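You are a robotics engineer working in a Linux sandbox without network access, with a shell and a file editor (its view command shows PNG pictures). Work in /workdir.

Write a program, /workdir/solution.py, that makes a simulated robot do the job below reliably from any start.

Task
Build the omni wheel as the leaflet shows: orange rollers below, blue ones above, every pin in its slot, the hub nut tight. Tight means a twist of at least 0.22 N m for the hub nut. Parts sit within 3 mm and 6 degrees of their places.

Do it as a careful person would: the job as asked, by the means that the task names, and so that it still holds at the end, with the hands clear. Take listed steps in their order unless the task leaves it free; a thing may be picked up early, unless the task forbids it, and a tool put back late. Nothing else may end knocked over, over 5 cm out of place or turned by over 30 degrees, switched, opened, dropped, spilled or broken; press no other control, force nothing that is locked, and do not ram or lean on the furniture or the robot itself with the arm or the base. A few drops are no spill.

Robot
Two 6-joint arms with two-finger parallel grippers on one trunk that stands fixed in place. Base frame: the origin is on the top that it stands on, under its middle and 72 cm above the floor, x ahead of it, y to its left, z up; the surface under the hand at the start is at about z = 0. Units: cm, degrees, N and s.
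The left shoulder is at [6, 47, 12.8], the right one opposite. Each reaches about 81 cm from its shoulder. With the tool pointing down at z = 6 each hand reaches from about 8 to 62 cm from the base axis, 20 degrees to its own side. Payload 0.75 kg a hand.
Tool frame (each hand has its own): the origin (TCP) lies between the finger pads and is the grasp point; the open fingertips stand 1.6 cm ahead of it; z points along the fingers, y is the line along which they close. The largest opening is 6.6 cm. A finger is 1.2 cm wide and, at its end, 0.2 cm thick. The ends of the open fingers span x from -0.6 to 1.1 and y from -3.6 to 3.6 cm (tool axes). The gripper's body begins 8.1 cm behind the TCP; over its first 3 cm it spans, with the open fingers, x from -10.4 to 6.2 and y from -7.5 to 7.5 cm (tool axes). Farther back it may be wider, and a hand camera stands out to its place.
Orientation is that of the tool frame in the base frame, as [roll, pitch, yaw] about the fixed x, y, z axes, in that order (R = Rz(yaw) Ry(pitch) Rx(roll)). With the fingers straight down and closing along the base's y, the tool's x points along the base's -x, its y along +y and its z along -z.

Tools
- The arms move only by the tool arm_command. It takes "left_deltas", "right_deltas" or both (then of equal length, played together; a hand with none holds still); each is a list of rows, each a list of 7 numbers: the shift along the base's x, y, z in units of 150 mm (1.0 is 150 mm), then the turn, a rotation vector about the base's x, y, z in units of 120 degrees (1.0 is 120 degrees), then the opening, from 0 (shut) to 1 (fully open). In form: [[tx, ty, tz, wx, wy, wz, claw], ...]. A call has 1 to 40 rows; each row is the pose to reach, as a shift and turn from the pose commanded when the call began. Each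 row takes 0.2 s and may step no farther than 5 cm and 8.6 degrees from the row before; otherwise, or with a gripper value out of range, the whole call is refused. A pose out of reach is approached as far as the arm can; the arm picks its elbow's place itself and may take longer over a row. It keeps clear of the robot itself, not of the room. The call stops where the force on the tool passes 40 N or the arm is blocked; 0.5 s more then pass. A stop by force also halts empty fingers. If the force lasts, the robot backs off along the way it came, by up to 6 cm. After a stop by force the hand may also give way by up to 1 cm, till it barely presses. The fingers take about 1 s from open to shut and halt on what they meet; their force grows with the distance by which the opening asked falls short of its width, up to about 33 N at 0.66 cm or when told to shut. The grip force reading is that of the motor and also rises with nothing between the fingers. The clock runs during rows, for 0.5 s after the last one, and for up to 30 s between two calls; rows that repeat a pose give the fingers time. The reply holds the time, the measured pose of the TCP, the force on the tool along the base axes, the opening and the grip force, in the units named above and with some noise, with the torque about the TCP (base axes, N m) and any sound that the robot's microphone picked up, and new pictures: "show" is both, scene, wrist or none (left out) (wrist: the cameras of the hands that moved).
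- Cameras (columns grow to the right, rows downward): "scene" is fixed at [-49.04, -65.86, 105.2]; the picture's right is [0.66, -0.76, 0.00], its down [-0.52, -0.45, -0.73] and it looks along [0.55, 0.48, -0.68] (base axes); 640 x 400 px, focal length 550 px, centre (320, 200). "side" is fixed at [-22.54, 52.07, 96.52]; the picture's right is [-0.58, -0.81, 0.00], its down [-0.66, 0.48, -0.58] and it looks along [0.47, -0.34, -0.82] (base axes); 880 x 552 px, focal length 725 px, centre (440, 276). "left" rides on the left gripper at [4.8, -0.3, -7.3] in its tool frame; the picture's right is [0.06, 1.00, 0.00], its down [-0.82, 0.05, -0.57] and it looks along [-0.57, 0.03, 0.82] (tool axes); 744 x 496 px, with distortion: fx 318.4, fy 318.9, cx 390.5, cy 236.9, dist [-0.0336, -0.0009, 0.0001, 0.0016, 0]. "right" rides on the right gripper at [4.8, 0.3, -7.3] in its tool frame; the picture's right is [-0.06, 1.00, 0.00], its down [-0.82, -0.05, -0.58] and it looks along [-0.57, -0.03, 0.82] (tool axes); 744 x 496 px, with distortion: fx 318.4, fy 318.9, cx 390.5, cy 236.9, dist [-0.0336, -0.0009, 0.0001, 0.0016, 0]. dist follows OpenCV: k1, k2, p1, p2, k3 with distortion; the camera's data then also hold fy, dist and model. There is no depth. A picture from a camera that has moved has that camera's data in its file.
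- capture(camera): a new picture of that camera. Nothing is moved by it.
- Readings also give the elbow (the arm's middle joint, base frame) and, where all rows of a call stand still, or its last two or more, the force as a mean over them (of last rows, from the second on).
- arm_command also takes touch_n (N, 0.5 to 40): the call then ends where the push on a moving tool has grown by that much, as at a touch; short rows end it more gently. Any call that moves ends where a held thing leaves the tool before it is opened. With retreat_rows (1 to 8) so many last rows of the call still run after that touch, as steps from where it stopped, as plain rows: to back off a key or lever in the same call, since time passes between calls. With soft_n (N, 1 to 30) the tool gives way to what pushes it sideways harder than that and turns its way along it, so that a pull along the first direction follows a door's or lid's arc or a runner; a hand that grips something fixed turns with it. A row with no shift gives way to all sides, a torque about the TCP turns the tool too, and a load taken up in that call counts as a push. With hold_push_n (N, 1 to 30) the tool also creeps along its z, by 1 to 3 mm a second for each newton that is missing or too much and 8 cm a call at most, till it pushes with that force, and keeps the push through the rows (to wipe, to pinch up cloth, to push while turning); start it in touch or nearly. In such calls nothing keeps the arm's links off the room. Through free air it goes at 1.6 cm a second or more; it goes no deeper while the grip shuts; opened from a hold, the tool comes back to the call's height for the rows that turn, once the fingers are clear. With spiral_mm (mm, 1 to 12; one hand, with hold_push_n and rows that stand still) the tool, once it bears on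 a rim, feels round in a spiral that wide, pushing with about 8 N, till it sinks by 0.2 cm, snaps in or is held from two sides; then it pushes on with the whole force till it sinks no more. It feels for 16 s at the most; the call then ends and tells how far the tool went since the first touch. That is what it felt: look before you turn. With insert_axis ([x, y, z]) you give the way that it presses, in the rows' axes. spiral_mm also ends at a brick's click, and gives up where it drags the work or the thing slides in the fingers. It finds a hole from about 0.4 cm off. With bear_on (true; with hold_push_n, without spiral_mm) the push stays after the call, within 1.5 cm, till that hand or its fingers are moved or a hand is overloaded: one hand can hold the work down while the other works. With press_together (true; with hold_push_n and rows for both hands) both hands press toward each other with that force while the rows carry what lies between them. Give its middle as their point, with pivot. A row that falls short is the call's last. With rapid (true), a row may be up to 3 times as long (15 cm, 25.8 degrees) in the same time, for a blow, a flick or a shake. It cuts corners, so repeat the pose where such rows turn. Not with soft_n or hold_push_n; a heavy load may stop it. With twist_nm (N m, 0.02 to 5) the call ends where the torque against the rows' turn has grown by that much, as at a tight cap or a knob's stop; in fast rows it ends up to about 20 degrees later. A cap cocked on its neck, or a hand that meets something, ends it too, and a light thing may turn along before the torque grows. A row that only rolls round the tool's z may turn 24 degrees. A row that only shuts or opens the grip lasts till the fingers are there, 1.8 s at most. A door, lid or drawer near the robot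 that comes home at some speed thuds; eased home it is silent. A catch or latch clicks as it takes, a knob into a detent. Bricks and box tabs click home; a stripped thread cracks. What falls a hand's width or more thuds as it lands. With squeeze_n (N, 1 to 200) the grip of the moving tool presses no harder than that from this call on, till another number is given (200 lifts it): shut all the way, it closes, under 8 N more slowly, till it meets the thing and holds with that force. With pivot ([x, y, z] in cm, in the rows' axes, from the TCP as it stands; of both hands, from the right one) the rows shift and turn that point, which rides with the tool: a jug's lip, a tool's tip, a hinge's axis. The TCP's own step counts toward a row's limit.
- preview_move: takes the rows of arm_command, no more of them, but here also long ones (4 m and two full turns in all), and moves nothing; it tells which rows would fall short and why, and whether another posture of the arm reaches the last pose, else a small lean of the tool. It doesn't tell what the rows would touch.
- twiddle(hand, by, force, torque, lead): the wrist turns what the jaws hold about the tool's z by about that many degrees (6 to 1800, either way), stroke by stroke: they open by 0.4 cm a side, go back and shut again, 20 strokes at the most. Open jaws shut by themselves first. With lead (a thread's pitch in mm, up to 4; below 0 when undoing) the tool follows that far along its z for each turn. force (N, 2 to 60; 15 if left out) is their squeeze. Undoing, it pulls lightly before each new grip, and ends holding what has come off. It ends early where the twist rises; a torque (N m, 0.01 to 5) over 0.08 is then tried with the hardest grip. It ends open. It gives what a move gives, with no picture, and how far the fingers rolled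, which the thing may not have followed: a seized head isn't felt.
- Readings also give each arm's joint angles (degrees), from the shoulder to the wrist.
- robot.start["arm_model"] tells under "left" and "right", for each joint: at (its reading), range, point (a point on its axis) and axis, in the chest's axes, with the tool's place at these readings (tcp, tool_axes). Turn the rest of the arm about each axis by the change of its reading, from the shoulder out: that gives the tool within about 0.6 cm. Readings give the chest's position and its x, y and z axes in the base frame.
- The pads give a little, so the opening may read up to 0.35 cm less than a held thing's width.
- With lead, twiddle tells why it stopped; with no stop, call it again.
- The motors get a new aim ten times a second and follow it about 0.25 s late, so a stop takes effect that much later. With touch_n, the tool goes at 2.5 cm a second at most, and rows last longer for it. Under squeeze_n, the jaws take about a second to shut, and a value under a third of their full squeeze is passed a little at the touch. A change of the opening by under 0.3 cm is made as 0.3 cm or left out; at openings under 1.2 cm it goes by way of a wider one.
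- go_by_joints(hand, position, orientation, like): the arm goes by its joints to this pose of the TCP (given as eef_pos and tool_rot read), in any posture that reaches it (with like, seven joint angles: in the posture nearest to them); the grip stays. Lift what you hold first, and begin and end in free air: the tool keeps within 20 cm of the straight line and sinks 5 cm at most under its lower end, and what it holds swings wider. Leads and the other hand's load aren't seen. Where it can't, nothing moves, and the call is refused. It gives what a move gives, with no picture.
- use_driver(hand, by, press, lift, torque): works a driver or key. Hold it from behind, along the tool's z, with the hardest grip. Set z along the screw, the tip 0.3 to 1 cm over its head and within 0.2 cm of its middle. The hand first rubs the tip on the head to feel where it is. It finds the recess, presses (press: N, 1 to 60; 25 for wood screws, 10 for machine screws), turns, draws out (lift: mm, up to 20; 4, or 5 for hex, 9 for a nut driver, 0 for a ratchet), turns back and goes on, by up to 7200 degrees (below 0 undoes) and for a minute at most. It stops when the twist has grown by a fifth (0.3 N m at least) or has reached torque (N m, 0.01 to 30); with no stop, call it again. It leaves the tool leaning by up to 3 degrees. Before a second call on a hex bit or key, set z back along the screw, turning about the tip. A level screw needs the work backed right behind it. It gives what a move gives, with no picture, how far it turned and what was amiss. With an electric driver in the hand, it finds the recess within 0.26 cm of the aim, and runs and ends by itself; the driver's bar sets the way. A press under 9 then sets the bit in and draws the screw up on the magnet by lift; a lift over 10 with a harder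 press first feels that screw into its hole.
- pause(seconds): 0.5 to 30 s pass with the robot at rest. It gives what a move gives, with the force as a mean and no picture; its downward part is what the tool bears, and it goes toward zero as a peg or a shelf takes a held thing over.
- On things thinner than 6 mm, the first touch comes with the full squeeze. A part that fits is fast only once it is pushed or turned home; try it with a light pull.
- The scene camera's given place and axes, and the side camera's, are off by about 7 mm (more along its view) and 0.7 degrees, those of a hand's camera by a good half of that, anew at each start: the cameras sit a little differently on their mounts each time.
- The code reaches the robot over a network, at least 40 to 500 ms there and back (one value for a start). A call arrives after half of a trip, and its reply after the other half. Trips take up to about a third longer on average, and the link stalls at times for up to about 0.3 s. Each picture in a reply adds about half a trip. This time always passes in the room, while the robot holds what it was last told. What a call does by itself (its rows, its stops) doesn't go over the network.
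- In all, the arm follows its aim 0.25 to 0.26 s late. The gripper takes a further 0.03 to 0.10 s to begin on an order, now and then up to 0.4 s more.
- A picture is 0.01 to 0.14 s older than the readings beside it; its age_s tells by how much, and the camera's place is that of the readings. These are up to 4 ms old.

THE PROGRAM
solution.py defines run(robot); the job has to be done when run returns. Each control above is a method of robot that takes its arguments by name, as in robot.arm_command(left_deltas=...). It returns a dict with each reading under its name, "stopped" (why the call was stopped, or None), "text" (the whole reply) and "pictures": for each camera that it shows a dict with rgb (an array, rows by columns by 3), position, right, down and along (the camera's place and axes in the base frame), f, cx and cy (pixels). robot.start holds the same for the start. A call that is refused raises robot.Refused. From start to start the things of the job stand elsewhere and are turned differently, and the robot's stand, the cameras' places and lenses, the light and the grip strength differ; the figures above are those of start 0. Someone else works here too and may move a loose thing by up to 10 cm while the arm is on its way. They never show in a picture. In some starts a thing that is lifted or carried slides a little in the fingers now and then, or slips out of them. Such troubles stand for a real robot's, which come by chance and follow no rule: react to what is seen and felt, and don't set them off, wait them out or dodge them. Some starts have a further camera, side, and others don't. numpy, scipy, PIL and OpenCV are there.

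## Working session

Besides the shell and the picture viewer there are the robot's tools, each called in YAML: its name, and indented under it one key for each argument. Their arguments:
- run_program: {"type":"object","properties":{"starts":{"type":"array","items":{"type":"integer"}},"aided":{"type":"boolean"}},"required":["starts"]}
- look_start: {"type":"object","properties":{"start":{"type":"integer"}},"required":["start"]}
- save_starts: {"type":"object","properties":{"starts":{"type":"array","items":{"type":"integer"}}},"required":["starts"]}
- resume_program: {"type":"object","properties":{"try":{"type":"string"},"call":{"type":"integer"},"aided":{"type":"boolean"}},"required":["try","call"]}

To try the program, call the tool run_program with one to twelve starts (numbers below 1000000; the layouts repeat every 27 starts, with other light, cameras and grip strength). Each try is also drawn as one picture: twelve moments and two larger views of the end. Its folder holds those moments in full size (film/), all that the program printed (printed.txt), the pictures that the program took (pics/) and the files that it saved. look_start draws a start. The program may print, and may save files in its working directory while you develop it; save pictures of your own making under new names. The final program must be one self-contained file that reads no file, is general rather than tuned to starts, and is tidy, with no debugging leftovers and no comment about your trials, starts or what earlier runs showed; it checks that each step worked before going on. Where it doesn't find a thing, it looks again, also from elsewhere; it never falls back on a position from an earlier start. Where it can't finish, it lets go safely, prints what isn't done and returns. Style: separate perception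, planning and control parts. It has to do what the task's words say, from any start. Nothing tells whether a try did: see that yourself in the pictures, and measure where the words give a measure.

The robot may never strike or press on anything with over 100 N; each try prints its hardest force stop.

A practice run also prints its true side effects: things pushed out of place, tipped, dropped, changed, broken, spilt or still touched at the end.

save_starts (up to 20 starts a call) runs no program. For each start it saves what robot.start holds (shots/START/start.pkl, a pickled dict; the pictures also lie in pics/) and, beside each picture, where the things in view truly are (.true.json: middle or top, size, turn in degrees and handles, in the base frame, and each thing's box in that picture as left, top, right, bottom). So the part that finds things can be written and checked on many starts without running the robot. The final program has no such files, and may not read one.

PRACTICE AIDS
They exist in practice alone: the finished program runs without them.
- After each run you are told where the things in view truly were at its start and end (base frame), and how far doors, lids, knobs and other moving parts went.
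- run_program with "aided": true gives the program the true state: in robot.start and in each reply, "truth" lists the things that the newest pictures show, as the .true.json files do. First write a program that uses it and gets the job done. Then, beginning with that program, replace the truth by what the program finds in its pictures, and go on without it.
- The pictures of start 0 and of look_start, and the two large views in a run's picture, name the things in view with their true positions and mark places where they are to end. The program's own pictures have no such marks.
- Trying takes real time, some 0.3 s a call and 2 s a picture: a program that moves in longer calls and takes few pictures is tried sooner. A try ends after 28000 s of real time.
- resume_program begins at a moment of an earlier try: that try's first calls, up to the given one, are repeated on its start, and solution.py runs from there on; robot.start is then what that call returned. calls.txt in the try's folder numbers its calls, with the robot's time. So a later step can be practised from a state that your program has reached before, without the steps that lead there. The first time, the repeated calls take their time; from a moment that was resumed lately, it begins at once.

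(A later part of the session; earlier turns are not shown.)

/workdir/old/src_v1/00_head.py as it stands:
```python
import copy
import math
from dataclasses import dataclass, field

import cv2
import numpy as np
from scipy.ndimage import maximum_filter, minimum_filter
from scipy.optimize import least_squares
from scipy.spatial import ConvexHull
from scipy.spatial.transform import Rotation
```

```bash
cd /workdir && ls runs/021_start8 && cat runs/021_start8/printed.txt | cut -c1-220 | tail -150
```

```text
calls.txt
film
film.png
log.pkl
pics
printed.txt
solution.py
[559 1122]   search hub nut left (30, 3)
[561 1125]   search hub nut left (12, 7)
[563 1129]   search hub nut left (30, 50)
[565 1131]   search hub nut left (55, 38)
[567 1134]   search hub nut left (46, 6)
[567 1134]   search hub nut left (20, 30)
[569 1137]   search hub nut left (38, 28)
[572 1144]   search hub nut right (30, 3)
[574 1147]   search hub nut right (12, 7)
[576 1150]   search hub nut right (30, 50)
[578 1153]   search hub nut right (55, 38)
[580 1156]   search hub nut right (46, 6)
[580 1156]   search hub nut right (20, 30)
[582 1159]   search hub nut right (38, 28)
[585 1164]   search hub nut left (9, 24)
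[587 1167]   search hub nut left (28, 20)
[589 1169]   search hub nut left (48, 21)
[592 1175]   search hub nut right (9, 24)
[594 1177]   search hub nut right (28, 20)
[596 1180]   search hub nut right (48, 21)
[596 1180] SETBACK no hub nut is to be seen
[599 1187]   search hub nut left (30, 3)
[601 1189]   search hub nut left (12, 7)
[603 1193]   search hub nut left (30, 50)
[605 1196]   search hub nut left (55, 38)
[607 1199]   search hub nut left (46, 6)
[607 1199]   search hub nut left (20, 30)
[609 1201]   search hub nut left (38, 28)
[612 1208]   search hub nut right (30, 3)
[614 1210]   search hub nut right (12, 7)
[616 1214]   search hub nut right (30, 50)
[618 1216]   search hub nut right (55, 38)
[620 1220]   search hub nut right (46, 6)
[620 1220]   search hub nut right (20, 30)
[622 1222]   search hub nut right (38, 28)
[625 1228]   search hub nut left (9, 24)
[627 1230]   search hub nut left (28, 20)
[629 1233]   search hub nut left (48, 21)
[632 1238]   search hub nut right (9, 24)
[634 1241]   search hub nut right (28, 20)
[636 1243]   search hub nut right (48, 21)
[636 1243] SETBACK no hub nut is to be seen
[639 1250]   search hub nut left (30, 3)
[641 1253]   search hub nut left (12, 7)
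[643 1256]   search hub nut left (30, 50)
[645 1259]   search hub nut left (55, 38)
[647 1262]   search hub nut left (46, 6)
[647 1262]   search hub nut left (20, 30)
[649 1265]   search hub nut left (38, 28)
[652 1271]   search hub nut right (30, 3)
[654 1274]   search hub nut right (12, 7)
[656 1277]   search hub nut right (30, 50)
[658 1280]   search hub nut right (55, 38)
[660 1283]   search hub nut right (46, 6)
[660 1283]   search hub nut right (20, 30)
[662 1286]   search hub nut right (38, 28)
[665 1291]   search hub nut left (9, 24)
[667 1293]   search hub nut left (28, 20)
[669 1296]   search hub nut left (48, 21)
[672 1302]   search hub nut right (9, 24)
[674 1304]   search hub nut right (28, 20)
[676 1306]   search hub nut right (48, 21)
[676 1306] SETBACK no hub nut is to be seen
[679 1314]   search hub nut left (30, 3)
[681 1316]   search hub nut left (12, 7)
[683 1320]   search hub nut left (30, 50)
[685 1322]   search hub nut left (55, 38)
[687 1325]   search hub nut left (46, 6)
[687 1325]   search hub nut left (20, 30)
[689 1328]   search hub nut left (38, 28)
[692 1334]   search hub nut right (30, 3)
[694 1337]   search hub nut right (12, 7)
[696 1341]   search hub nut right (30, 50)
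[698 1343]   search hub nut right (55, 38)
[700 1346]   search hub nut right (46, 6)
[700 1346]   search hub nut right (20, 30)
[702 1349]   search hub nut right (38, 28)
[705 1354]   search hub nut left (9, 24)
[707 1357]   search hub nut left (28, 20)
[709 1359]   search hub nut left (48, 21)
[712 1365]   search hub nut right (9, 24)
[714 1367]   search hub nut right (28, 20)
[716 1370]   search hub nut right (48, 21)
[716 1370] SETBACK no hub nut is to be seen
[719 1377]   search hub nut left (30, 3)
[721 1379]   search hub nut left (12, 7)
[723 1383]   search hub nut left (30, 50)
[725 1385]   search hub nut left (55, 38)
[727 1388]   search hub nut left (46, 6)
[727 1388]   search hub nut left (20, 30)
[729 1391]   search hub nut left (38, 28)
[732 1398]   search hub nut right (30, 3)
[734 1400]   search hub nut right (12, 7)
[736 1404]   search hub nut right (30, 50)
[738 1406]   search hub nut right (55, 38)
[740 1409]   search hub nut right (46, 6)
[740 1409]   search hub nut right (20, 30)
[742 1412]   search hub nut right (38, 28)
[745 1418]   search hub nut left (9, 24)
[747 1420]   search hub nut left (28, 20)
[749 1422]   search hub nut left (48, 21)
[752 1428]   search hub nut right (9, 24)
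[754 1430]   search hub nut right (28, 20)
[756 1433]   search hub nut right (48, 21)
[756 1433] SETBACK no hub nut is to be seen
[759 1440]   search hub nut left (30, 3)
[761 1442]   search hub nut left (12, 7)
[763 1446]   search hub nut left (30, 50)
[765 1448]   search hub nut left (55, 38)
[767 1451]   search hub nut left (46, 6)
[767 1451]   search hub nut left (20, 30)
[769 1454]   search hub nut left (38, 28)
[772 1461]   search hub nut right (30, 3)
[774 1463]   search hub nut right (12, 7)
[776 1467]   search hub nut right (30, 50)
[778 1470]   search hub nut right (55, 38)
[780 1473]   search hub nut right (46, 6)
[780 1473]   search hub nut right (20, 30)
[782 1475]   search hub nut right (38, 28)
[785 1481]   search hub nut left (9, 24)
[787 1483]   search hub nut left (28, 20)
[789 1486]   search hub nut left (48, 21)
[792 1492]   search hub nut right (9, 24)
[794 1494]   search hub nut right (28, 20)
[796 1496]   search hub nut right (48, 21)
[796 1496] SETBACK no hub nut is to be seen
[799 1503]   search hub nut left (30, 3)
[801 1506]   search hub nut left (12, 7)
[803 1509]   search hub nut left (30, 50)
[805 1512]   search hub nut left (55, 38)
[807 1515]   search hub nut left (46, 6)
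[807 1515]   search hub nut left (20, 30)
[809 1517]   search hub nut left (38, 28)
[812 1524]   search hub nut right (30, 3)
[814 1526]   search hub nut right (12, 7)
[816 1530]   search hub nut right (30, 50)
[818 1532]   search hub nut right (55, 38)
[820 1536]   search hub nut right (46, 6)
[820 1536]   search hub nut right (20, 30)
[822 1538]   search hub nut right (38, 28)
[825 1544]   search hub nut left (9, 24)
[827 1546]   search hub nut left (28, 20)
[829 1548]   search hub nut left (48, 21)
[832 1554]   search hub nut right (9, 24)
[834 1557]   search hub nut right (28, 20)
[836 1559]   search hub nut right (48, 21)
[836 1559] SETBACK no hub nut is to be seen
Not done, as no hub nut is to be seen: fitting the hub nut, tightening the nut.
real 2050
============================================================================================================================================================================================================================
```

```bash
cd /workdir && wc src/*.py && cat src/00_head.py src/10_geometry.py src/15_arm.py src/20_shapes.py
```

```text
   15    40   374 src/00_head.py
   88   274  2165 src/10_geometry.py
   70   421  3125 src/15_arm.py
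  248  1351 11165 src/20_shapes.py
  172  1140  8968 src/30_vision.py
   98   663  5021 src/32_find.py
   78   484  3978 src/35_calib.py
  138   842  6659 src/40_scene.py
   90   635  4833 src/50_plan.py
  266  1654 11904 src/55_grasp.py
  161   910  7459 src/60_hand.py
  198  1034  9497 src/70_crew.py
  182  1007  8523 src/80_build.py
   75   397  3574 src/82_nut.py
   89   368  4075 src/85_job.py
   12    48   422 src/90_main.py
 1980 11268 91742 total
import contextlib
import copy
import functools
import itertools
import math
from dataclasses import dataclass, replace

import cv2
import numpy as np
from scipy.ndimage import binary_fill_holes, maximum_filter, minimum_filter
from scipy.optimize import least_squares, linear_sum_assignment
from scipy.spatial import ConvexHull
from scipy.spatial.transform import Rotation


# ============================================================================
# Geometry: poses are 4 x 4 matrices, lengths cm, angles degrees
# ============================================================================

def turn(axis, angle):
    """Pose that turns by the angle about 'x', 'y' or 'z'."""
    c, s = math.cos(math.radians(angle)), math.sin(math.radians(angle))
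    i, j = {"x": (1, 2), "y": (2, 0), "z": (0, 1)}[axis]
    T = np.eye(4)
    T[i, i], T[i, j], T[j, i], T[j, j] = c, -s, s, c
    return T


def shift(x, y=None, z=None):
    T = np.eye(4)
    T[:3, 3] = x if y is None else (x, y, z)
    return T


def pose(rotation, position):
    T = np.eye(4)
    T[:3, :3], T[:3, 3] = rotation, position
    return T


def inv(T):
    return pose(T[:3, :3].T, -T[:3, :3].T @ T[:3, 3])


def apply(T, points):
    return np.asarray(points, float) @ T[:3, :3].T + T[:3, 3]


def rotvec(R):
    return Rotation.from_matrix(R[:3, :3]).as_rotvec(degrees=True)


def from_vector(v):
    """Pose from a shift and a rotation vector."""
    return pose(Rotation.from_rotvec(v[3:], degrees=True).as_matrix(), v[:3])


def to_vector(T):
    return np.r_[T[:3, 3], rotvec(T)]


def unit(v):
    return v / np.maximum(np.linalg.norm(v, axis=-1, keepdims=True), 1e-9)


def norm(v):
    return float(np.linalg.norm(v))


def wrap(angle, period=360.0):
    return (angle + period / 2) % period - period / 2


def heading(v):
    return math.degrees(math.atan2(v[1], v[0]))


def tilt(T):
    """Angle between a pose's z and the vertical."""
    return math.degrees(math.acos(min(1.0, abs(T[2, 2]))))


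def level(T):
    """The pose with its z set upright."""
    return shift(T[:3, 3]) @ turn("z", heading(T[:3, 0]))


def between(A, B, share):
    """The pose that share of the straight way from A to B."""
    return pose(A[:3, :3] @ Rotation.from_rotvec(share * rotvec(inv(A) @ B), degrees=True).as_matrix(),
                A[:3, 3] + share * (B[:3, 3] - A[:3, 3]))


def raised(T, height):
    return shift(0, 0, height) @ T


def apart(A, B):
    """Horizontal distance between two poses."""
    return norm(A[:2, 3] - B[:2, 3])


DOWN = turn("y", 180)
# ============================================================================
# The arm: joints are pan, lift, bend, roll, flex and spin, from the shoulder out
# ============================================================================

UPPER_ARM, ELBOW_OFFSET, FOREARM, HAND_LENGTH = 30.0, 5.94, 30.0, 20.0
FULL_OPENING = 6.6
JOINT_AXES = "zyyzyz"
LINKS = (np.eye(4), np.eye(4), shift(ELBOW_OFFSET, 0, UPPER_ARM), shift(0, 0, FOREARM), np.eye(4), np.eye(4))
JOINT_LOW = np.array([-165, -95, 20, -80, 12, -168])
JOINT_HIGH = np.array([165, 64, 168, 80, 121, 168])


def chain(root, q):
    """Frames of the six joints and of the tool; root is the shoulder's pose."""
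    frames, T = [], root
    for link, axis, angle in zip(LINKS, JOINT_AXES, q):
        T = T @ link @ turn(axis, angle)
        frames.append(T)
    return frames + [T @ shift(0, 0, HAND_LENGTH)]


def joints_for(root, T):
    """Joint angles (elbow up) for a tool pose, or None if it is out of reach."""
    T = inv(root) @ T
    x, y, z = T[:3, 3] - HAND_LENGTH * T[:3, 2]
    upper = math.hypot(UPPER_ARM, ELBOW_OFFSET)
    cosine = (x * x + y * y + z * z - upper ** 2 - FOREARM ** 2) / (2 * upper * FOREARM)
    if abs(cosine) >= 1:
        return None
    knee, kink = math.acos(cosine), math.atan2(ELBOW_OFFSET, UPPER_ARM)
    lift = math.atan2(math.hypot(x, y), z) - math.atan2(FOREARM * math.sin(knee), upper + FOREARM * cosine) - kink
    pan, lift, bend = np.degrees([math.atan2(y, x), lift, knee + kink])
    M = (turn("z", pan) @ turn("y", lift + bend)).T[:3, :3] @ T[:3, :3]
    wrist = math.atan2(M[1, 2], M[0, 2]), math.acos(np.clip(M[2, 2], -1, 1)), math.atan2(M[2, 1], -M[2, 0])
    return np.r_[pan, lift, bend, np.degrees(wrist)]


def jacobian(frames):
    """Shift (cm) and turn (degrees) of the tool per degree of each joint."""
    axes = np.array([F[:3, "xyz".index(a)] for F, a in zip(frames, JOINT_AXES)])
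    levers = frames[6][:3, 3] - np.array([F[:3, 3] for F in frames[:6]])
    return np.vstack([np.radians(np.cross(axes, levers)).T, axes.T])


class Arm:
    """Where an arm's tool and camera truly are at given joint readings."""

    # How far off the shoulder's pose, the joints' zeros and the camera's mount may be.
    DOUBT = np.r_[0.4, 0.4, 0.2, 0.3, 0.3, 0.05, 2.0, 0.8, 0.8, 3.0, 2.0, 2.5, 0.4, 0.4, 0.4, 0.5, 0.5, 0.5]

    def __init__(self, side, shoulder, mount):
        self.side, self.shoulder = side, np.array(shoulder)
        self.given_root, self.given_mount = shift(shoulder), mount
        self.correct(np.zeros(18))

    def correct(self, errors):
        self.errors, self.zeros = errors, errors[6:12]
        self.root = self.given_root @ from_vector(errors[:6])
        self.mount = self.given_mount @ from_vector(errors[12:])

    def tool(self, q):
        return chain(self.root, q + self.zeros)[6]

    def joints(self, T):
        """Readings at which the tool has this pose, or None if it can't."""
        q = joints_for(self.root, T)
        if q is None:
            return None
        q = q - self.zeros
        return q if (q > JOINT_LOW).all() and (q < JOINT_HIGH).all() else None
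# ============================================================================
# Shapes of things: edges to look for, and convex solids that hide and obstruct
# ============================================================================

def ring(radius, z, sides=6, phase=0.0):
    a = np.radians(phase + 360.0 * np.arange(sides) / sides)
    return np.c_[radius * np.cos(a), radius * np.sin(a), np.full(sides, float(z))]


def hexagon(across_flats, z, phase=30):
    return ring(across_flats / math.sqrt(3), z, 6, phase)


def rectangle(x0, x1, y0, y1, z):
    return np.array([(x0, y0, z), (x1, y0, z), (x1, y1, z), (x0, y1, z)], float)


def at_height(outline, z):
    return np.c_[np.asarray(outline, float)[:, :2], np.full(len(outline), float(z))]


def outline_of_round(profile, eye, spacing):
    """The two lines along which a body of revolution turns away from the eye."""
    z, r = profile.T
    slope = np.diff(r) / np.diff(z)
    cosine = (r[:-1] + slope * (eye[2] - z[:-1])) / max(math.hypot(eye[0], eye[1]), 1e-6)
    knots = np.c_[np.repeat(profile, 2, 0)[1:-1], np.repeat(np.arccos(np.clip(cosine, -1, 1)), 2)]
    flat = (np.abs(cosine) >= 1).repeat(2)
    knots = knots[~(flat & np.r_[True, flat[:-1]] & np.r_[flat[1:], True])]
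    if len(knots) < 2:
        return []
    way = np.r_[0, np.cumsum(np.linalg.norm(np.diff(knots, axis=0) * np.c_[np.ones((len(knots) - 1, 2)), knots[1:, 1]], axis=1))]
    z, r, a = (np.interp(np.linspace(0, way[-1], 2 + int(way[-1] / spacing)), way, values) for values in knots.T)
    facing = math.atan2(eye[1], eye[0])
    return [np.c_[r * np.cos(facing + side * a), r * np.sin(facing + side * a), z] for side in (-1, 1)]


class Shape:
    """Edge samples, round surfaces and convex solids in a thing's own frame."""

    def __init__(self, spacing=0.2, face=0.0):
        self.spacing = spacing
        self.face = face   # height of the flat face whose outline tells the thing best
        self.points, self.tangents, self.corners = np.zeros((0, 3)), np.zeros((0, 3)), np.zeros((0, 3))
        self.rounds, self.solids, self.radius = [], [], 0.0

    def add_line(self, corners, closed=False):
        corners = np.asarray(corners, float)
        ends = np.roll(corners, -1, 0) if closed else corners[1:]
        for a, b in zip(corners, ends):
            n = max(1, round(norm(b - a) / self.spacing))
            along = (np.arange(n)[:, None] + 0.5) / n
            self.points = np.vstack([self.points, a + along * (b - a)])
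            self.tangents = np.vstack([self.tangents, np.tile(unit(b - a), (n, 1))])

    def add_circle(self, radius, z, frame=np.eye(4)):
        sides = max(12, round(2 * math.pi * radius / self.spacing))
        self.add_line(apply(frame, ring(radius, z, sides)), closed=True)

    def add_solid(self, *corners):
        corners = np.vstack(corners)
        self.solids.append(np.unique(ConvexHull(corners).equations.round(5), axis=0))
        self.corners = np.vstack([self.corners, corners])
        self.radius = np.linalg.norm(self.corners, axis=1).max()

    def add_prism(self, *layers):
        """A convex solid through the given polygons, with all of its edges."""
        for layer in layers:
            self.add_line(layer, closed=True)
        for corners in zip(*layers):
            self.add_line(corners)
        self.add_solid(*layers)

    def add_round(self, profile, frame=np.eye(4)):
        """A convex body of revolution about the frame's z; the profile lists (z, radius)."""
        self.rounds.append((frame, np.asarray(profile, float)))
        self.add_solid(*[apply(frame, ring(radius, z, 12)) for z, radius in profile])

    def edges(self, eye):
        """Edge samples and outlines of the round bodies, as seen from a point."""
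        points, tangents = [self.points], [self.tangents]
        for frame, profile in self.rounds:
            for line in outline_of_round(profile, apply(inv(frame), eye), self.spacing):
                points.append(apply(frame, (line[1:] + line[:-1]) / 2))
                tangents.append(unit(np.diff(line, axis=0)) @ frame[:3, :3].T)
        return np.vstack(points), np.vstack(tangents)

    def hides(self, eye, points, grow=-0.03):
        """Which points lie behind (or in) the solids, grown by a margin."""
        rays = points - eye
        nearest = eye + rays * np.clip(-(rays @ eye) / (rays * rays).sum(1), 0, 1)[:, None]
        near = np.linalg.norm(nearest, axis=1) < self.radius + 0.2
        hidden = np.zeros(len(points), bool)
        for planes in self.solids if near.any() else ():
            rate = rays[near] @ planes[:, :3].T
            room = grow - (planes[:, :3] @ eye + planes[:, 3])
            t = room / np.where(np.abs(rate) < 1e-9, 1e-9, rate)
            enter = np.where(rate < 0, t, 0.0).max(1)
            leave = np.where(rate >= 0, t, 1.0).min(1)
            hidden[near] |= enter < np.minimum(leave, 1.0)
        return hidden

    def distances(self, points):
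        """How far each point lies outside the solids, at least."""
        planes = np.vstack(self.solids)
        firsts = np.cumsum([0] + [len(solid) for solid in self.solids[:-1]])
        return np.maximum.reduceat(points @ planes[:, :3].T + planes[:, 3], firsts, axis=1).min(1)


RIM_RADIUS, CORE_RADIUS, SLOT_RADIUS, HALF_GAP = 6.2, 2.42, 5.15, 1.9
HUB_TOP, MIDDLE_TOP, COVER_TOP, STUD_TOP = 1.5, 2.57, 2.1, 7.6
ROLLER_RADIUS, ROLLER_END, PIN_RADIUS, PIN_END, SLOT_DEPTH = 1.15, 1.79, 0.2, 2.4, 0.23
BOSS_WIDTH, RING_RADIUS, NUT_RADIUS, NUT_HEIGHT = 3.0, 2.3, 1.925, 1.6


def add_star(shape, z0, z1, phase, slotted):
    """Six spokes with wedge-shaped ends; the gaps between them point to phase + k * 60 degrees."""
    core, spoke, cos30 = CORE_RADIUS, 0.43, math.sqrt(0.75)
    mirror = turn("z", 30) @ np.diag([1, -1, 1, 1]) @ turn("z", -30)
    root, neck, tip = (core / 2 - spoke) / cos30, 2 * (HALF_GAP * cos30 + spoke), math.sqrt(RIM_RADIUS ** 2 - HALF_GAP ** 2)
    half = np.array([(core, root, 0), (neck, HALF_GAP, 0), (tip, HALF_GAP, 0)])
    outline = np.vstack([half, ring(RIM_RADIUS, 0, 60)[4:7], apply(mirror, half[::-1])])
    for k in range(6):
        T = turn("z", phase + 60 * k)
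        low, high = apply(T, at_height(outline, z0)), apply(T, at_height(outline, z1))
        shape.add_line(low)
        for z in (z0, z1):
            shape.add_line(apply(T, [(core, -root, z), (core, root, z)]))
        for i in (0, 1, 2, 6, 7, 8):
            shape.add_line([low[i], high[i]])
        if slotted:
            for part in (high[:2], high[2:7], high[7:]):
                shape.add_line(part)
            for M in (T, T @ mirror):
                for x0, x1 in ((neck, SLOT_RADIUS - 0.35), (SLOT_RADIUS + 0.35, tip)):
                    shape.add_line(apply(M, [(x0, HALF_GAP, z1 - 0.12), (x1, HALF_GAP, z1 - 0.12)]))
        else:
            shape.add_line(high)
        shape.add_solid(low[[0, 1, 7, 8]], high[[0, 1, 7, 8]], apply(T, [(0, 0, z0), (0, 0, z1)]))
        shape.add_solid(low[1:8], high[1:8] - (0, 0, 0.1 if slotted else 0))
    shape.add_solid(hexagon(2 * core, z0, phase + 30), hexagon(2 * core, z1, phase + 30))


def make_hub():
    s = Shape(face=HUB_TOP)
    add_star(s, 0, HUB_TOP, 0, True)
    s.add_prism(hexagon(1.8, HUB_TOP), hexagon(1.8, 5.3), hexagon(1.4, 5.6))
    s.add_round([(5.6, 0.5), (STUD_TOP - 0.1, 0.5)])
    s.add_circle(0.42, STUD_TOP)
    return s


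def make_middle():
    s = Shape(face=MIDDLE_TOP)
    add_star(s, 0.03, 1.02, 0, False)
    add_star(s, 1.02, MIDDLE_TOP, 30, True)
    s.add_solid(ring(CORE_RADIUS - 0.1, 0, 12), ring(CORE_RADIUS - 0.1, MIDDLE_TOP, 12))
    s.add_prism(hexagon(BOSS_WIDTH, MIDDLE_TOP), hexagon(BOSS_WIDTH, 4.05), hexagon(2.68, 4.3))
    s.add_line(hexagon(1.84, 4.3), closed=True)
    return s


def make_cover():
    s = Shape(face=1.02)
    add_star(s, 0.03, 1.02, 30, False)
    s.add_round([(1.02, RING_RADIUS), (COVER_TOP, RING_RADIUS)])
    s.add_circle(RING_RADIUS, COVER_TOP)
    s.add_line(hexagon(3.06, COVER_TOP), closed=True)
    return s


def make_roller():
    s = Shape(0.1)
    frame = turn("y", 90)
    half = [(0.4, 1.195), (0.8, 1.159), (1.2, 1.09), (1.715, 0.96), (ROLLER_END - 0.001, 0.86), (ROLLER_END, PIN_RADIUS)]
    s.add_round([(-x, r) for x, r in half[::-1]] + [(0, 1.207)] + half, frame)
    pin = [(ROLLER_END, PIN_RADIUS), (PIN_END - 0.05, PIN_RADIUS), (PIN_END - 0.001, PIN_RADIUS - 0.05), (PIN_END, 0.01)]
    for end in (-1, 1):
        s.add_round(sorted((end * x, r) for x, r in pin), frame)
        s.add_circle(PIN_RADIUS, end * ROLLER_END, frame)
    return s


def make_nut():
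    s = Shape(0.15)
    s.add_round([(0.05, NUT_RADIUS), (NUT_HEIGHT, NUT_RADIUS)])
    s.add_circle(2.0, 0.07)
    s.add_circle(NUT_RADIUS, NUT_HEIGHT)
    s.add_circle(0.55, NUT_HEIGHT)
    return s


def make_rack():
    s = Shape(0.25, face=1.55)
    s.add_line(rectangle(-8, 8, -2.95, 2.95, 0.35), closed=True)
    s.add_solid(rectangle(-8, 8, -2.95, 2.95, 0), rectangle(-8, 8, -2.95, 2.95, 0.35))
    for y in (-2.55, 1.95):
        s.add_prism(rectangle(-8, 8, y, y + 0.6, 0.35), rectangle(-8, 8, y, y + 0.6, 1.55))
        for x in (-5.7, 0, 5.7):
            s.add_solid(*[rectangle(x - 0.8, x + 0.8, y, y + 0.6, z) for z in (1.55, 1.9)])
    return s


def make_leaflet():
    """The sheet in its own plane, from the middle of its lower edge, with its stand behind it."""
    s = Shape(0.6)
    sheet = rectangle(-21, 21, 0, 29.7, 0)
    s.add_line(sheet, closed=True)
    for x in np.linspace(-20.15, 20.15, 5):
        s.add_line([(x, 0.75, 0), (x, 27, 0)])
    for y in (0.75, 13.9, 27):
        s.add_line([(-20.15, y, 0), (20.15, y, 0)])
    s.add_circle(4.5, 0, shift(15.1, 6.5, 0))
    s.add_solid(sheet, rectangle(-21, 21, -0.6, 7, -13), rectangle(-21, 21, -0.6, 0, 0))
    return s


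def make_fingers(opening):
    """Both fingers in the tool frame: their outlines as the hand's camera sees them, and their bulk."""
    s = Shape(0.1)
    outline = np.array([(1.98, 1.91, -3.58), (0.86, 0.02, 1.62), (-0.16, 0.01, 1.61), (-2.05, 0.52, -3.58)])
    bulk = np.vstack([outline, [(0.86, 0.2, 1.62), (-0.16, 0.2, 1.62)], rectangle(-2.85, 2.65, 0.55, 3, -5.5)])
    for side in (-1, 1):
        s.add_line((outline + (0, opening / 2, 0)) * (1, side, 1))
        s.add_solid((bulk + (0, opening / 2, 0)) * (1, side, 1))
        s.add_solid(*[rectangle(-2.85, 2.65, side * (opening / 2 + 0.55), side * 7.5, z) for z in (-5, -8)])
    return s


HUB, MIDDLE, COVER, NUT = "hub", "middle plate", "cover plate", "hub nut"
ORANGE, BLUE, RACK, LEAFLET = "orange roller", "blue roller", "rack", "leaflet"
SHAPES = {HUB: make_hub(), MIDDLE: make_middle(), COVER: make_cover(), NUT: make_nut(),
          ORANGE: make_roller(), BLUE: make_roller(), RACK: make_rack(), LEAFLET: make_leaflet()}


@dataclass(eq=False)
class Thing:
    kind: str
    T: np.ndarray
    shape: Shape = None
    support: float = 0.0   # share of its expected edges that the last picture had
    count: int = 0         # number of its edge samples in that picture

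    def __post_init__(self):
        self.shape = self.shape or SHAPES[self.kind]

    def at(self, T):
        return replace(self, T=T)
```

```bash
cd /workdir && cat src/60_hand.py src/70_crew.py
```

```text
# ============================================================================
# Control, part 1: one arm with its hand
# ============================================================================

HOP = np.array([-0.4, -0.9, -0.5, -0.4, 1.4, -0.4])   # exact moves all come in from this side of their goal
STIFFNESS = np.array([43, 265, 227, 78, 37, 10.4])    # of the joints, in N m per radian


class Setback(Exception):
    """A step didn't work out; it may be tried again."""


class Missing(Setback):
    """A part isn't where it should be."""

    def __init__(self, text, part):
        super().__init__(text)
        self.part = part


def reachable(q):
    if q is None:
        raise Setback("a pose is out of reach")
    return q


def read_joints(reply, side, root):
    """Joint readings in this program's convention, sharpened by the finer reading of the tool's place."""
    mirror = -1 if side == "left" else 1
    q = np.delete(reply[f"{side}_joint angles"], 2) * (mirror, 1, 1, mirror, 1, mirror)
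    frames = chain(root, q)
    J = jacobian(frames)[:3]
    return q + J.T @ np.linalg.solve(J @ J.T + 0.2 * np.eye(3), reply[f"{side}_eef_pos"] - frames[6][:3, 3])


class Hand:
    """Moves an arm by its joints. Each joint is led by as much as friction and weight hold it back."""

    def __init__(self, robot, arm):
        self.robot, self.arm, self.side = robot, arm, arm.side
        self.claw, self.load = 1.0, None   # the load is a thing placed in the tool frame
        self.note(robot.start)
        self.lose_aim()

    @property
    def T(self):
        return self.arm.tool(self.q)

    def note(self, reply):
        self.reply = reply
        self.q = read_joints(reply, self.side, self.arm.given_root)
        self.opening = float(reply[f"{self.side}_opening"])
        self.twist = float(reply[f"{self.side}_wrist_torque"][2])   # against a clockwise turn, seen from above

    def lose_aim(self):
        """After the robot has set its own aim: guess it, and learn the rest from the next free move."""
        self.way, self.trim, self.trim_known = np.zeros(6), np.zeros(6), False
        self.aim = self.command(self.q + self.lead(self.q, self.way))

    def lead(self, q, way):
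        reach = math.hypot(*(chain(self.arm.given_root, q)[4][:2, 3] - self.arm.shoulder[:2])) - 40
        sag = np.array([0, 1.06 + 0.034 * reach, 0.33, 0, 0, 0])
        play = np.array([0.1, 1.0 + 0.018 * reach, 0.33, 0.1, 0.15, 0.1])
        return way * play - sag

    def command(self, q):
        return shift(self.trim[:3]) @ chain(self.arm.given_root, q)[6] @ from_vector(np.r_[0, 0, 0, self.trim[3:]])

    def send(self, poses, swing=8.0):
        """Plays the commanded poses, in as many rows and calls as they need; False if the robot stopped."""
        steps, last = [], self.aim
        for T in poses:
            n = math.ceil(max(norm(T[:3, 3] - last[:3, 3]) / 4.6, norm(rotvec(inv(last) @ T)) / swing, 1))
            steps += [between(last, T, k / n) for k in range(1, n + 1)]
            last = T
        while steps:
            rows = []
            for T in steps[:40]:
                turned = rotvec(T @ inv(self.aim))
                if norm(turned) > 172:
                    break
                rows.append([*((T[:3, 3] - self.aim[:3, 3]) / 15), *(turned / 120), self.claw])
            try:
                self.note(self.robot.arm_command(**{f"{self.side}_deltas": np.array(rows).tolist()}))
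            except self.robot.Refused as refusal:
                raise Setback(f"the robot refused a move: {refusal}") from refusal
            self.aim, steps = steps[len(rows) - 1], steps[len(rows):]
            if self.reply["stopped"]:
                self.lose_aim()
                return False
        return True

    def follow(self, path, pace=4.0, free=True):
        """Goes through the joint angles of the path; pace is in cm a row. A free move touches nothing."""
        aims, last = [], self.q
        for q in path:
            change = jacobian(chain(self.arm.given_root, (last + q) / 2)) @ (q - last)
            n = math.ceil(max(norm(change[:3]) / pace, norm(change[3:]) / min(7.5, 4 * pace), 1))
            self.way = np.where(np.abs(q - last) > (0.15, 0.1, 0.1, 0.25, 0.25, 0.25), np.sign(q - last), self.way)
            if pace < 2:
                aims.append(last + self.lead(last, 0.8 * self.way))
            steps = [last + (q - last) * k / n for k in range(1, n + 1)]
            aims += [step + self.lead(step, self.way) for step in steps]
            last = q
        aims += [aims[-1], last + self.lead(last, 0.3 * self.way)]
        if not self.send([self.command(aim) for aim in aims]):
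            return False
        if free:
            self.learn_trim(last)
        return True

    def learn_trim(self, goal):
        wanted, reached = (chain(self.arm.given_root, q)[6] for q in (goal, self.q))
        miss = np.r_[wanted[:3, 3] - reached[:3, 3], rotvec(inv(reached) @ wanted)]
        DBG.setdefault('moves', []).append((self.side, DBG['calls'], goal, self.q, self.way, self.trim.copy(), self.trim_known))  #DBG
        self.trim += miss * (0.45 if self.trim_known else 1.0)
        self.trim_known = True

    def misses(self, q):
        """How far the tool is from where these joint angles would have it; 2.5 degrees count as a centimetre."""
        off = to_vector(inv(self.arm.tool(q)) @ self.T)
        return max(norm(off[:3]), norm(off[3:]) / 2.5)

    def move(self, *poses, pace=1.0, free=False):
        """Goes straight through nearby poses of the tool."""
        return self.follow([reachable(self.arm.joints(T)) for T in poses], pace, free)

    def glide(self, T, pace=1.0):
        """Goes to a pose along a straight line."""
        start, n = self.T, math.ceil(norm(T[:3, 3] - self.T[:3, 3]) / 2.5)
        return self.move(*[between(start, T, k / n) for k in range(1, n + 1)], pace=pace)

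    def settle(self, T, tolerance=0.08):
        """Comes to a pose in free air as exactly as the joints' friction allows."""
        q = reachable(self.arm.joints(T))
        for _ in range(4):
            self.follow([q + HOP, q], 1.0)
            if apart(self.T, T) < tolerance and abs(self.T[2, 3] - T[2, 3]) < 0.25:
                break
            tolerance *= 1.2

    def spin(self, q, angle, pace, push=0.0):
        """Turns the wrist to the angle, by pace degrees a row, while the other joints stay at q and press the tool down."""
        levers = np.degrees(jacobian(chain(self.arm.root, q + self.arm.zeros))[2]) / 100
        way = np.array([0, 1, 0, 0, 0, 0]) if push else 0.3 * self.way
        aim = q + self.lead(q, way) - np.degrees(levers * push / STIFFNESS)
        angles = np.linspace(self.q[5], angle, 2 + int(abs(angle - self.q[5]) / pace))
        return self.send([self.command(np.r_[aim[:5], a]) for a in np.r_[angles[0], angles]], swing=23.0)

    def set_fingers(self, opening):
        self.claw = min(opening / FULL_OPENING, 1.0)
        self.send([self.aim])

    def relax(self, opening=None):
        """Takes the push out of the arm where it stands, and sets the fingers meanwhile."""
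        self.claw = self.claw if opening is None else min(opening / FULL_OPENING, 1.0)
        self.send([self.command(self.q + self.lead(self.q, 0.3 * self.way))] * 3)

    def look(self):
        picture = self.robot.capture(camera=self.side)["pictures"][self.side]
        return HandView(picture, self.arm, self.q, self.opening)
# ============================================================================
# Control, part 2: both hands at the table; looking round, taking and putting down
# ============================================================================

# Points of the table's left half to look at, with the eye's place (the right half is its mirror image).
SURVEY = [((9, 24), (16, 26)), ((28, 20), (22, 23)), ((48, 21), (27, 24))]
FURTHER = [((30, 3), (27, 10)), ((12, 7), (19, 12)), ((30, 50), (26, 44)), ((55, 38), (35, 38)), ((46, 6), (32, 14)),
           ((20, 30), (26, 32)), ((38, 28), (33, 30))]
HUB_LOOKS = [(-80, (9, 6)), (60, (12, -4)), (0, (3, 9)), (150, (7, 2))]
WHEEL_LOOKS = [(22, 0, (5, 0)), (28, -60, (8, 6)), (34, 50, (10, -4))]


class Crew:
    def __init__(self, robot):
        self.hands = []
        for side in ("left", "right"):
            shoulder = np.add(robot.start["chest position"], robot.start["arm_model"][side]["point"][1])
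            tool = chain(shift(shoulder), read_joints(robot.start, side, shift(shoulder)))[6]
            self.hands.append(Hand(robot, Arm(side, shoulder, inv(tool) @ View(robot.start["pictures"][side]).T)))
        self.scene = Scene()
        self.planner = Planner([hand.arm for hand in self.hands], self.scene)

    def hand_of(self, arm):
        return next(hand for hand in self.hands if hand.arm is arm)

    def nearer_hand(self):
        return min(self.hands, key=lambda hand: norm(hand.arm.shoulder - self.scene.top.T[:3, 3]))

    def travel(self, hand, goal, opening=None):
        """Goes to the joint angles by a clear way, with the other hand out of it."""
        for other in self.hands:
            if other is not hand:
                self.park(other)
        self.go(hand, goal, opening)

    def go(self, hand, goal, opening=None):
        for tolerance in (0.7, 0.9, 1.3):
            path = self.planner.route(hand.arm, hand.q, reachable(goal), max(opening or 0, hand.opening), hand.load)
            if path is None:
                raise Setback("there is no clear way")
            hand.claw = hand.claw if opening is None else min(opening / FULL_OPENING, 1.0)
            went = hand.follow(path)
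            dbg('  go', hand.side, len(path), went, hand.T[:3, 3], 'miss', hand.T[:3, 3] - hand.arm.tool(goal)[:3, 3], hand.reply['stopped'])  #DBG
            self.check_load(hand)
            if went and hand.misses(goal) < tolerance:
                return
        raise Setback("the arm didn't get where it was sent")

    def park(self, hand):
        T = shift(26, hand.arm.shoulder[1], 22) @ turn("z", 180 * round(hand.q[5] / 400)) @ DOWN
        if apart(hand.T, T) > 8:
            self.go(hand, hand.arm.joints(T))

    @staticmethod
    def check_load(hand):
        if hand.load and hand.opening < 0.7:
            part, hand.load = hand.load.at(hand.T), None
            raise Missing(f"the {part.kind} slipped out of the fingers", part)

    # ---- looking ----

    def look_from(self, hand, q):
        """A picture from these joint angles, or None if the hand can't get there."""
        try:
            self.travel(hand, q, None if hand.load else FULL_OPENING)
        except Missing:
            raise
        except Setback:
            return None
        return hand.look()

    def look_at(self, hand, target, height, bearing=0.0, offset=(0.0, 0.0)):
        return self.look_from(hand, viewpoint(self.planner, hand.arm, target, height, bearing, offset, hand.load))

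    def overview(self, hand, target, eye):
        mirror = (1, np.sign(hand.arm.shoulder[1]))
        T = looking((*np.multiply(eye, mirror), 41), (*np.multiply(target, mirror), 0), np.array([-1.0, 0, 0]))
        return self.look_from(hand, hand.arm.joints(T))

    def survey(self):
        """Calibrates both arms on the hub and finds everything on the table."""
        scene, views, mounts = self.scene, [], []
        for hand in self.hands:
            own = [view for spot in SURVEY if (view := self.overview(hand, *spot))]
            mount = next((m for view in own if (m := find_mount(view)) is not None), hand.arm.given_mount)
            hand.arm.correct(np.r_[np.zeros(12), to_vector(inv(hand.arm.given_mount) @ mount)])
            views, mounts = views + own, mounts + [mount]
        for view in views:
            view.place()
        ahead = [view for view in views if view.eye[0] > 22]
        scene.note_leaflet(ahead)
        for view, kind in itertools.product(views, (HUB, COVER, MIDDLE)):
            scene.note(view, kind)
        self.search(HUB)
        if scene.missing(HUB):
            raise Setback("the hub isn't to be seen")
        close = [view for hand in self.hands[::-1] for look in HUB_LOOKS
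                 if (view := self.look_at(hand, scene.loose(HUB)[0].T[:3, 3], 25, *look))]
        calibrate_on_parts(scene, views + close, self.planner.arms, mounts)
        scene.wheel = scene.loose(HUB)
        scene.note_leaflet(ahead)
        for kind, view in itertools.product((*ROLLERS, NUT), views + close):
            scene.note(view, kind)
        for view in views:
            scene.note(view, RACK)
        for kind in STOCK:
            self.search(kind)
        dbg_scene(self, views + close)  #DBG

    def search(self, kind, near=None, looks=None):
        """Looks round, beginning near a point, until no part of the kind is missing or the looks are used up."""
        spots = [(hand, *spot) for spots in (FURTHER, SURVEY) for hand in self.hands for spot in spots if not hand.load]
        if near is not None:
            spots.sort(key=lambda spot: norm(np.multiply(spot[1], (1, np.sign(spot[0].arm.shoulder[1]))) - near[:2]))
        for spot in spots[:looks]:
            if self.scene.missing(kind) <= 0:
                return
            view = self.overview(*spot)
            dbg('  search', kind, spot[0].side, spot[1])  #DBG
            for other in STOCK if view else ():
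                if other == kind or other in SMALL:
                    self.scene.note(view, other)
            view and dbg_scene(self, [view])  #DBG

    def find_wheel(self, hand):
        """Looks at the wheel from above, wherever it has got to."""
        for look in WHEEL_LOOKS:
            if view := self.look_at(hand, self.scene.top.T[:3, 3], *look):
                load = [hand.load.at(view.tool @ hand.load.T)] if hand.load else []
                if self.scene.refit_wheel(view, load, 200) or self.scene.refind_wheel(view, load):
                    return view
        raise Setback("the wheel isn't to be seen")

    # ---- taking and putting down ----

    def reach_for(self, hand, part, hold):
        """Looks at a part from close by and puts the open fingers round it; returns the tool pose that was aimed at."""
        def stance(near=None):
            found = best_stance(self.planner, hand.arm, part, hold, SPARE_TO_TAKE, LIFT, near)
            if found is None:
                raise Setback(f"the {part.kind} can't be taken as planned")
            return found.T

        T = stance()
        for _ in range(4):
            self.travel(hand, hand.arm.joints(backed(T, LOOK_BACK)), hold.width + SPARE_TO_TAKE)
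            view = hand.look()
            if not (self.scene.refit_wheel(view) if part in self.scene.wheel else self.scene.refit(view, part)):
                raise Missing(f"the {part.kind} isn't where it was", part)
            before, T = T, stance(T)
            if norm(T[:3, 3] - before[:3, 3]) < 1.2 and norm(rotvec(inv(before) @ T)) < 12:
                break
        hand.settle(backed(T, 2.2), 0.15)
        hand.move(T, pace=0.7)
        dbg('  at grip', to_vector(inv(T) @ hand.T), 'tilt', tilt(T))  #DBG
        return T

    def grip(self, hand, part, hold):
        T = self.reach_for(hand, part, hold)
        if norm(hand.T[:3, 3] - T[:3, 3]) < 0.45:
            hand.set_fingers(0)
        dbg('  gripped', hand.opening, hand.reply[hand.side + '_grasp_force'])  #DBG
        if not -0.45 < hand.opening - hold.width < 0.25:
            self.let_go(hand, hold.width + SPARE_TO_TAKE)
            raise Setback(f"the fingers didn't get hold of the {part.kind}")
        in_tool = inv(hand.T) @ T @ hold.T
        in_tool[1, 3] = 0.0
        return in_tool

    def take(self, hand, part, hold):
        hand.load = part.at(self.grip(hand, part, hold))
        self.scene.things.remove(part)
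        hand.glide(raised(hand.T, LIFT), 1.5)
        self.check_load(hand)

    def let_go(self, hand, opening):
        """Opens the fingers and backs off along them."""
        hand.relax(opening)
        T, hand.load = hand.T, None
        hand.move(*[backed(T, d) for d in (1.5, 2.5, LOOK_BACK) if hand.arm.joints(backed(T, d)) is not None], pace=1.5)

    def put_down(self, hand, spots):
        """Lays the load on the table, on the first of the spots that the hand can get to."""
        refit_load(hand.look(), hand.load)
        for spot in spots:
            part = hand.load.at(spot)
            stance = best_stance(self.planner, hand.arm, part, held(hand), SPARE_TO_TAKE, LIFT)
            if stance and stance.cost < 12:
                self.travel(hand, hand.arm.joints(raised(stance.T, LIFT)))
                hand.glide(raised(stance.T, -0.4), 0.7)
                self.let_go(hand, hand.opening + SPARE_TO_TAKE)
                self.scene.things.append(part)
                return
        raise Setback("there is no room to put a part down")


def held(hand):
    return Hold(hand.load.T, hand.opening + 0.1, 0.0, True)
```

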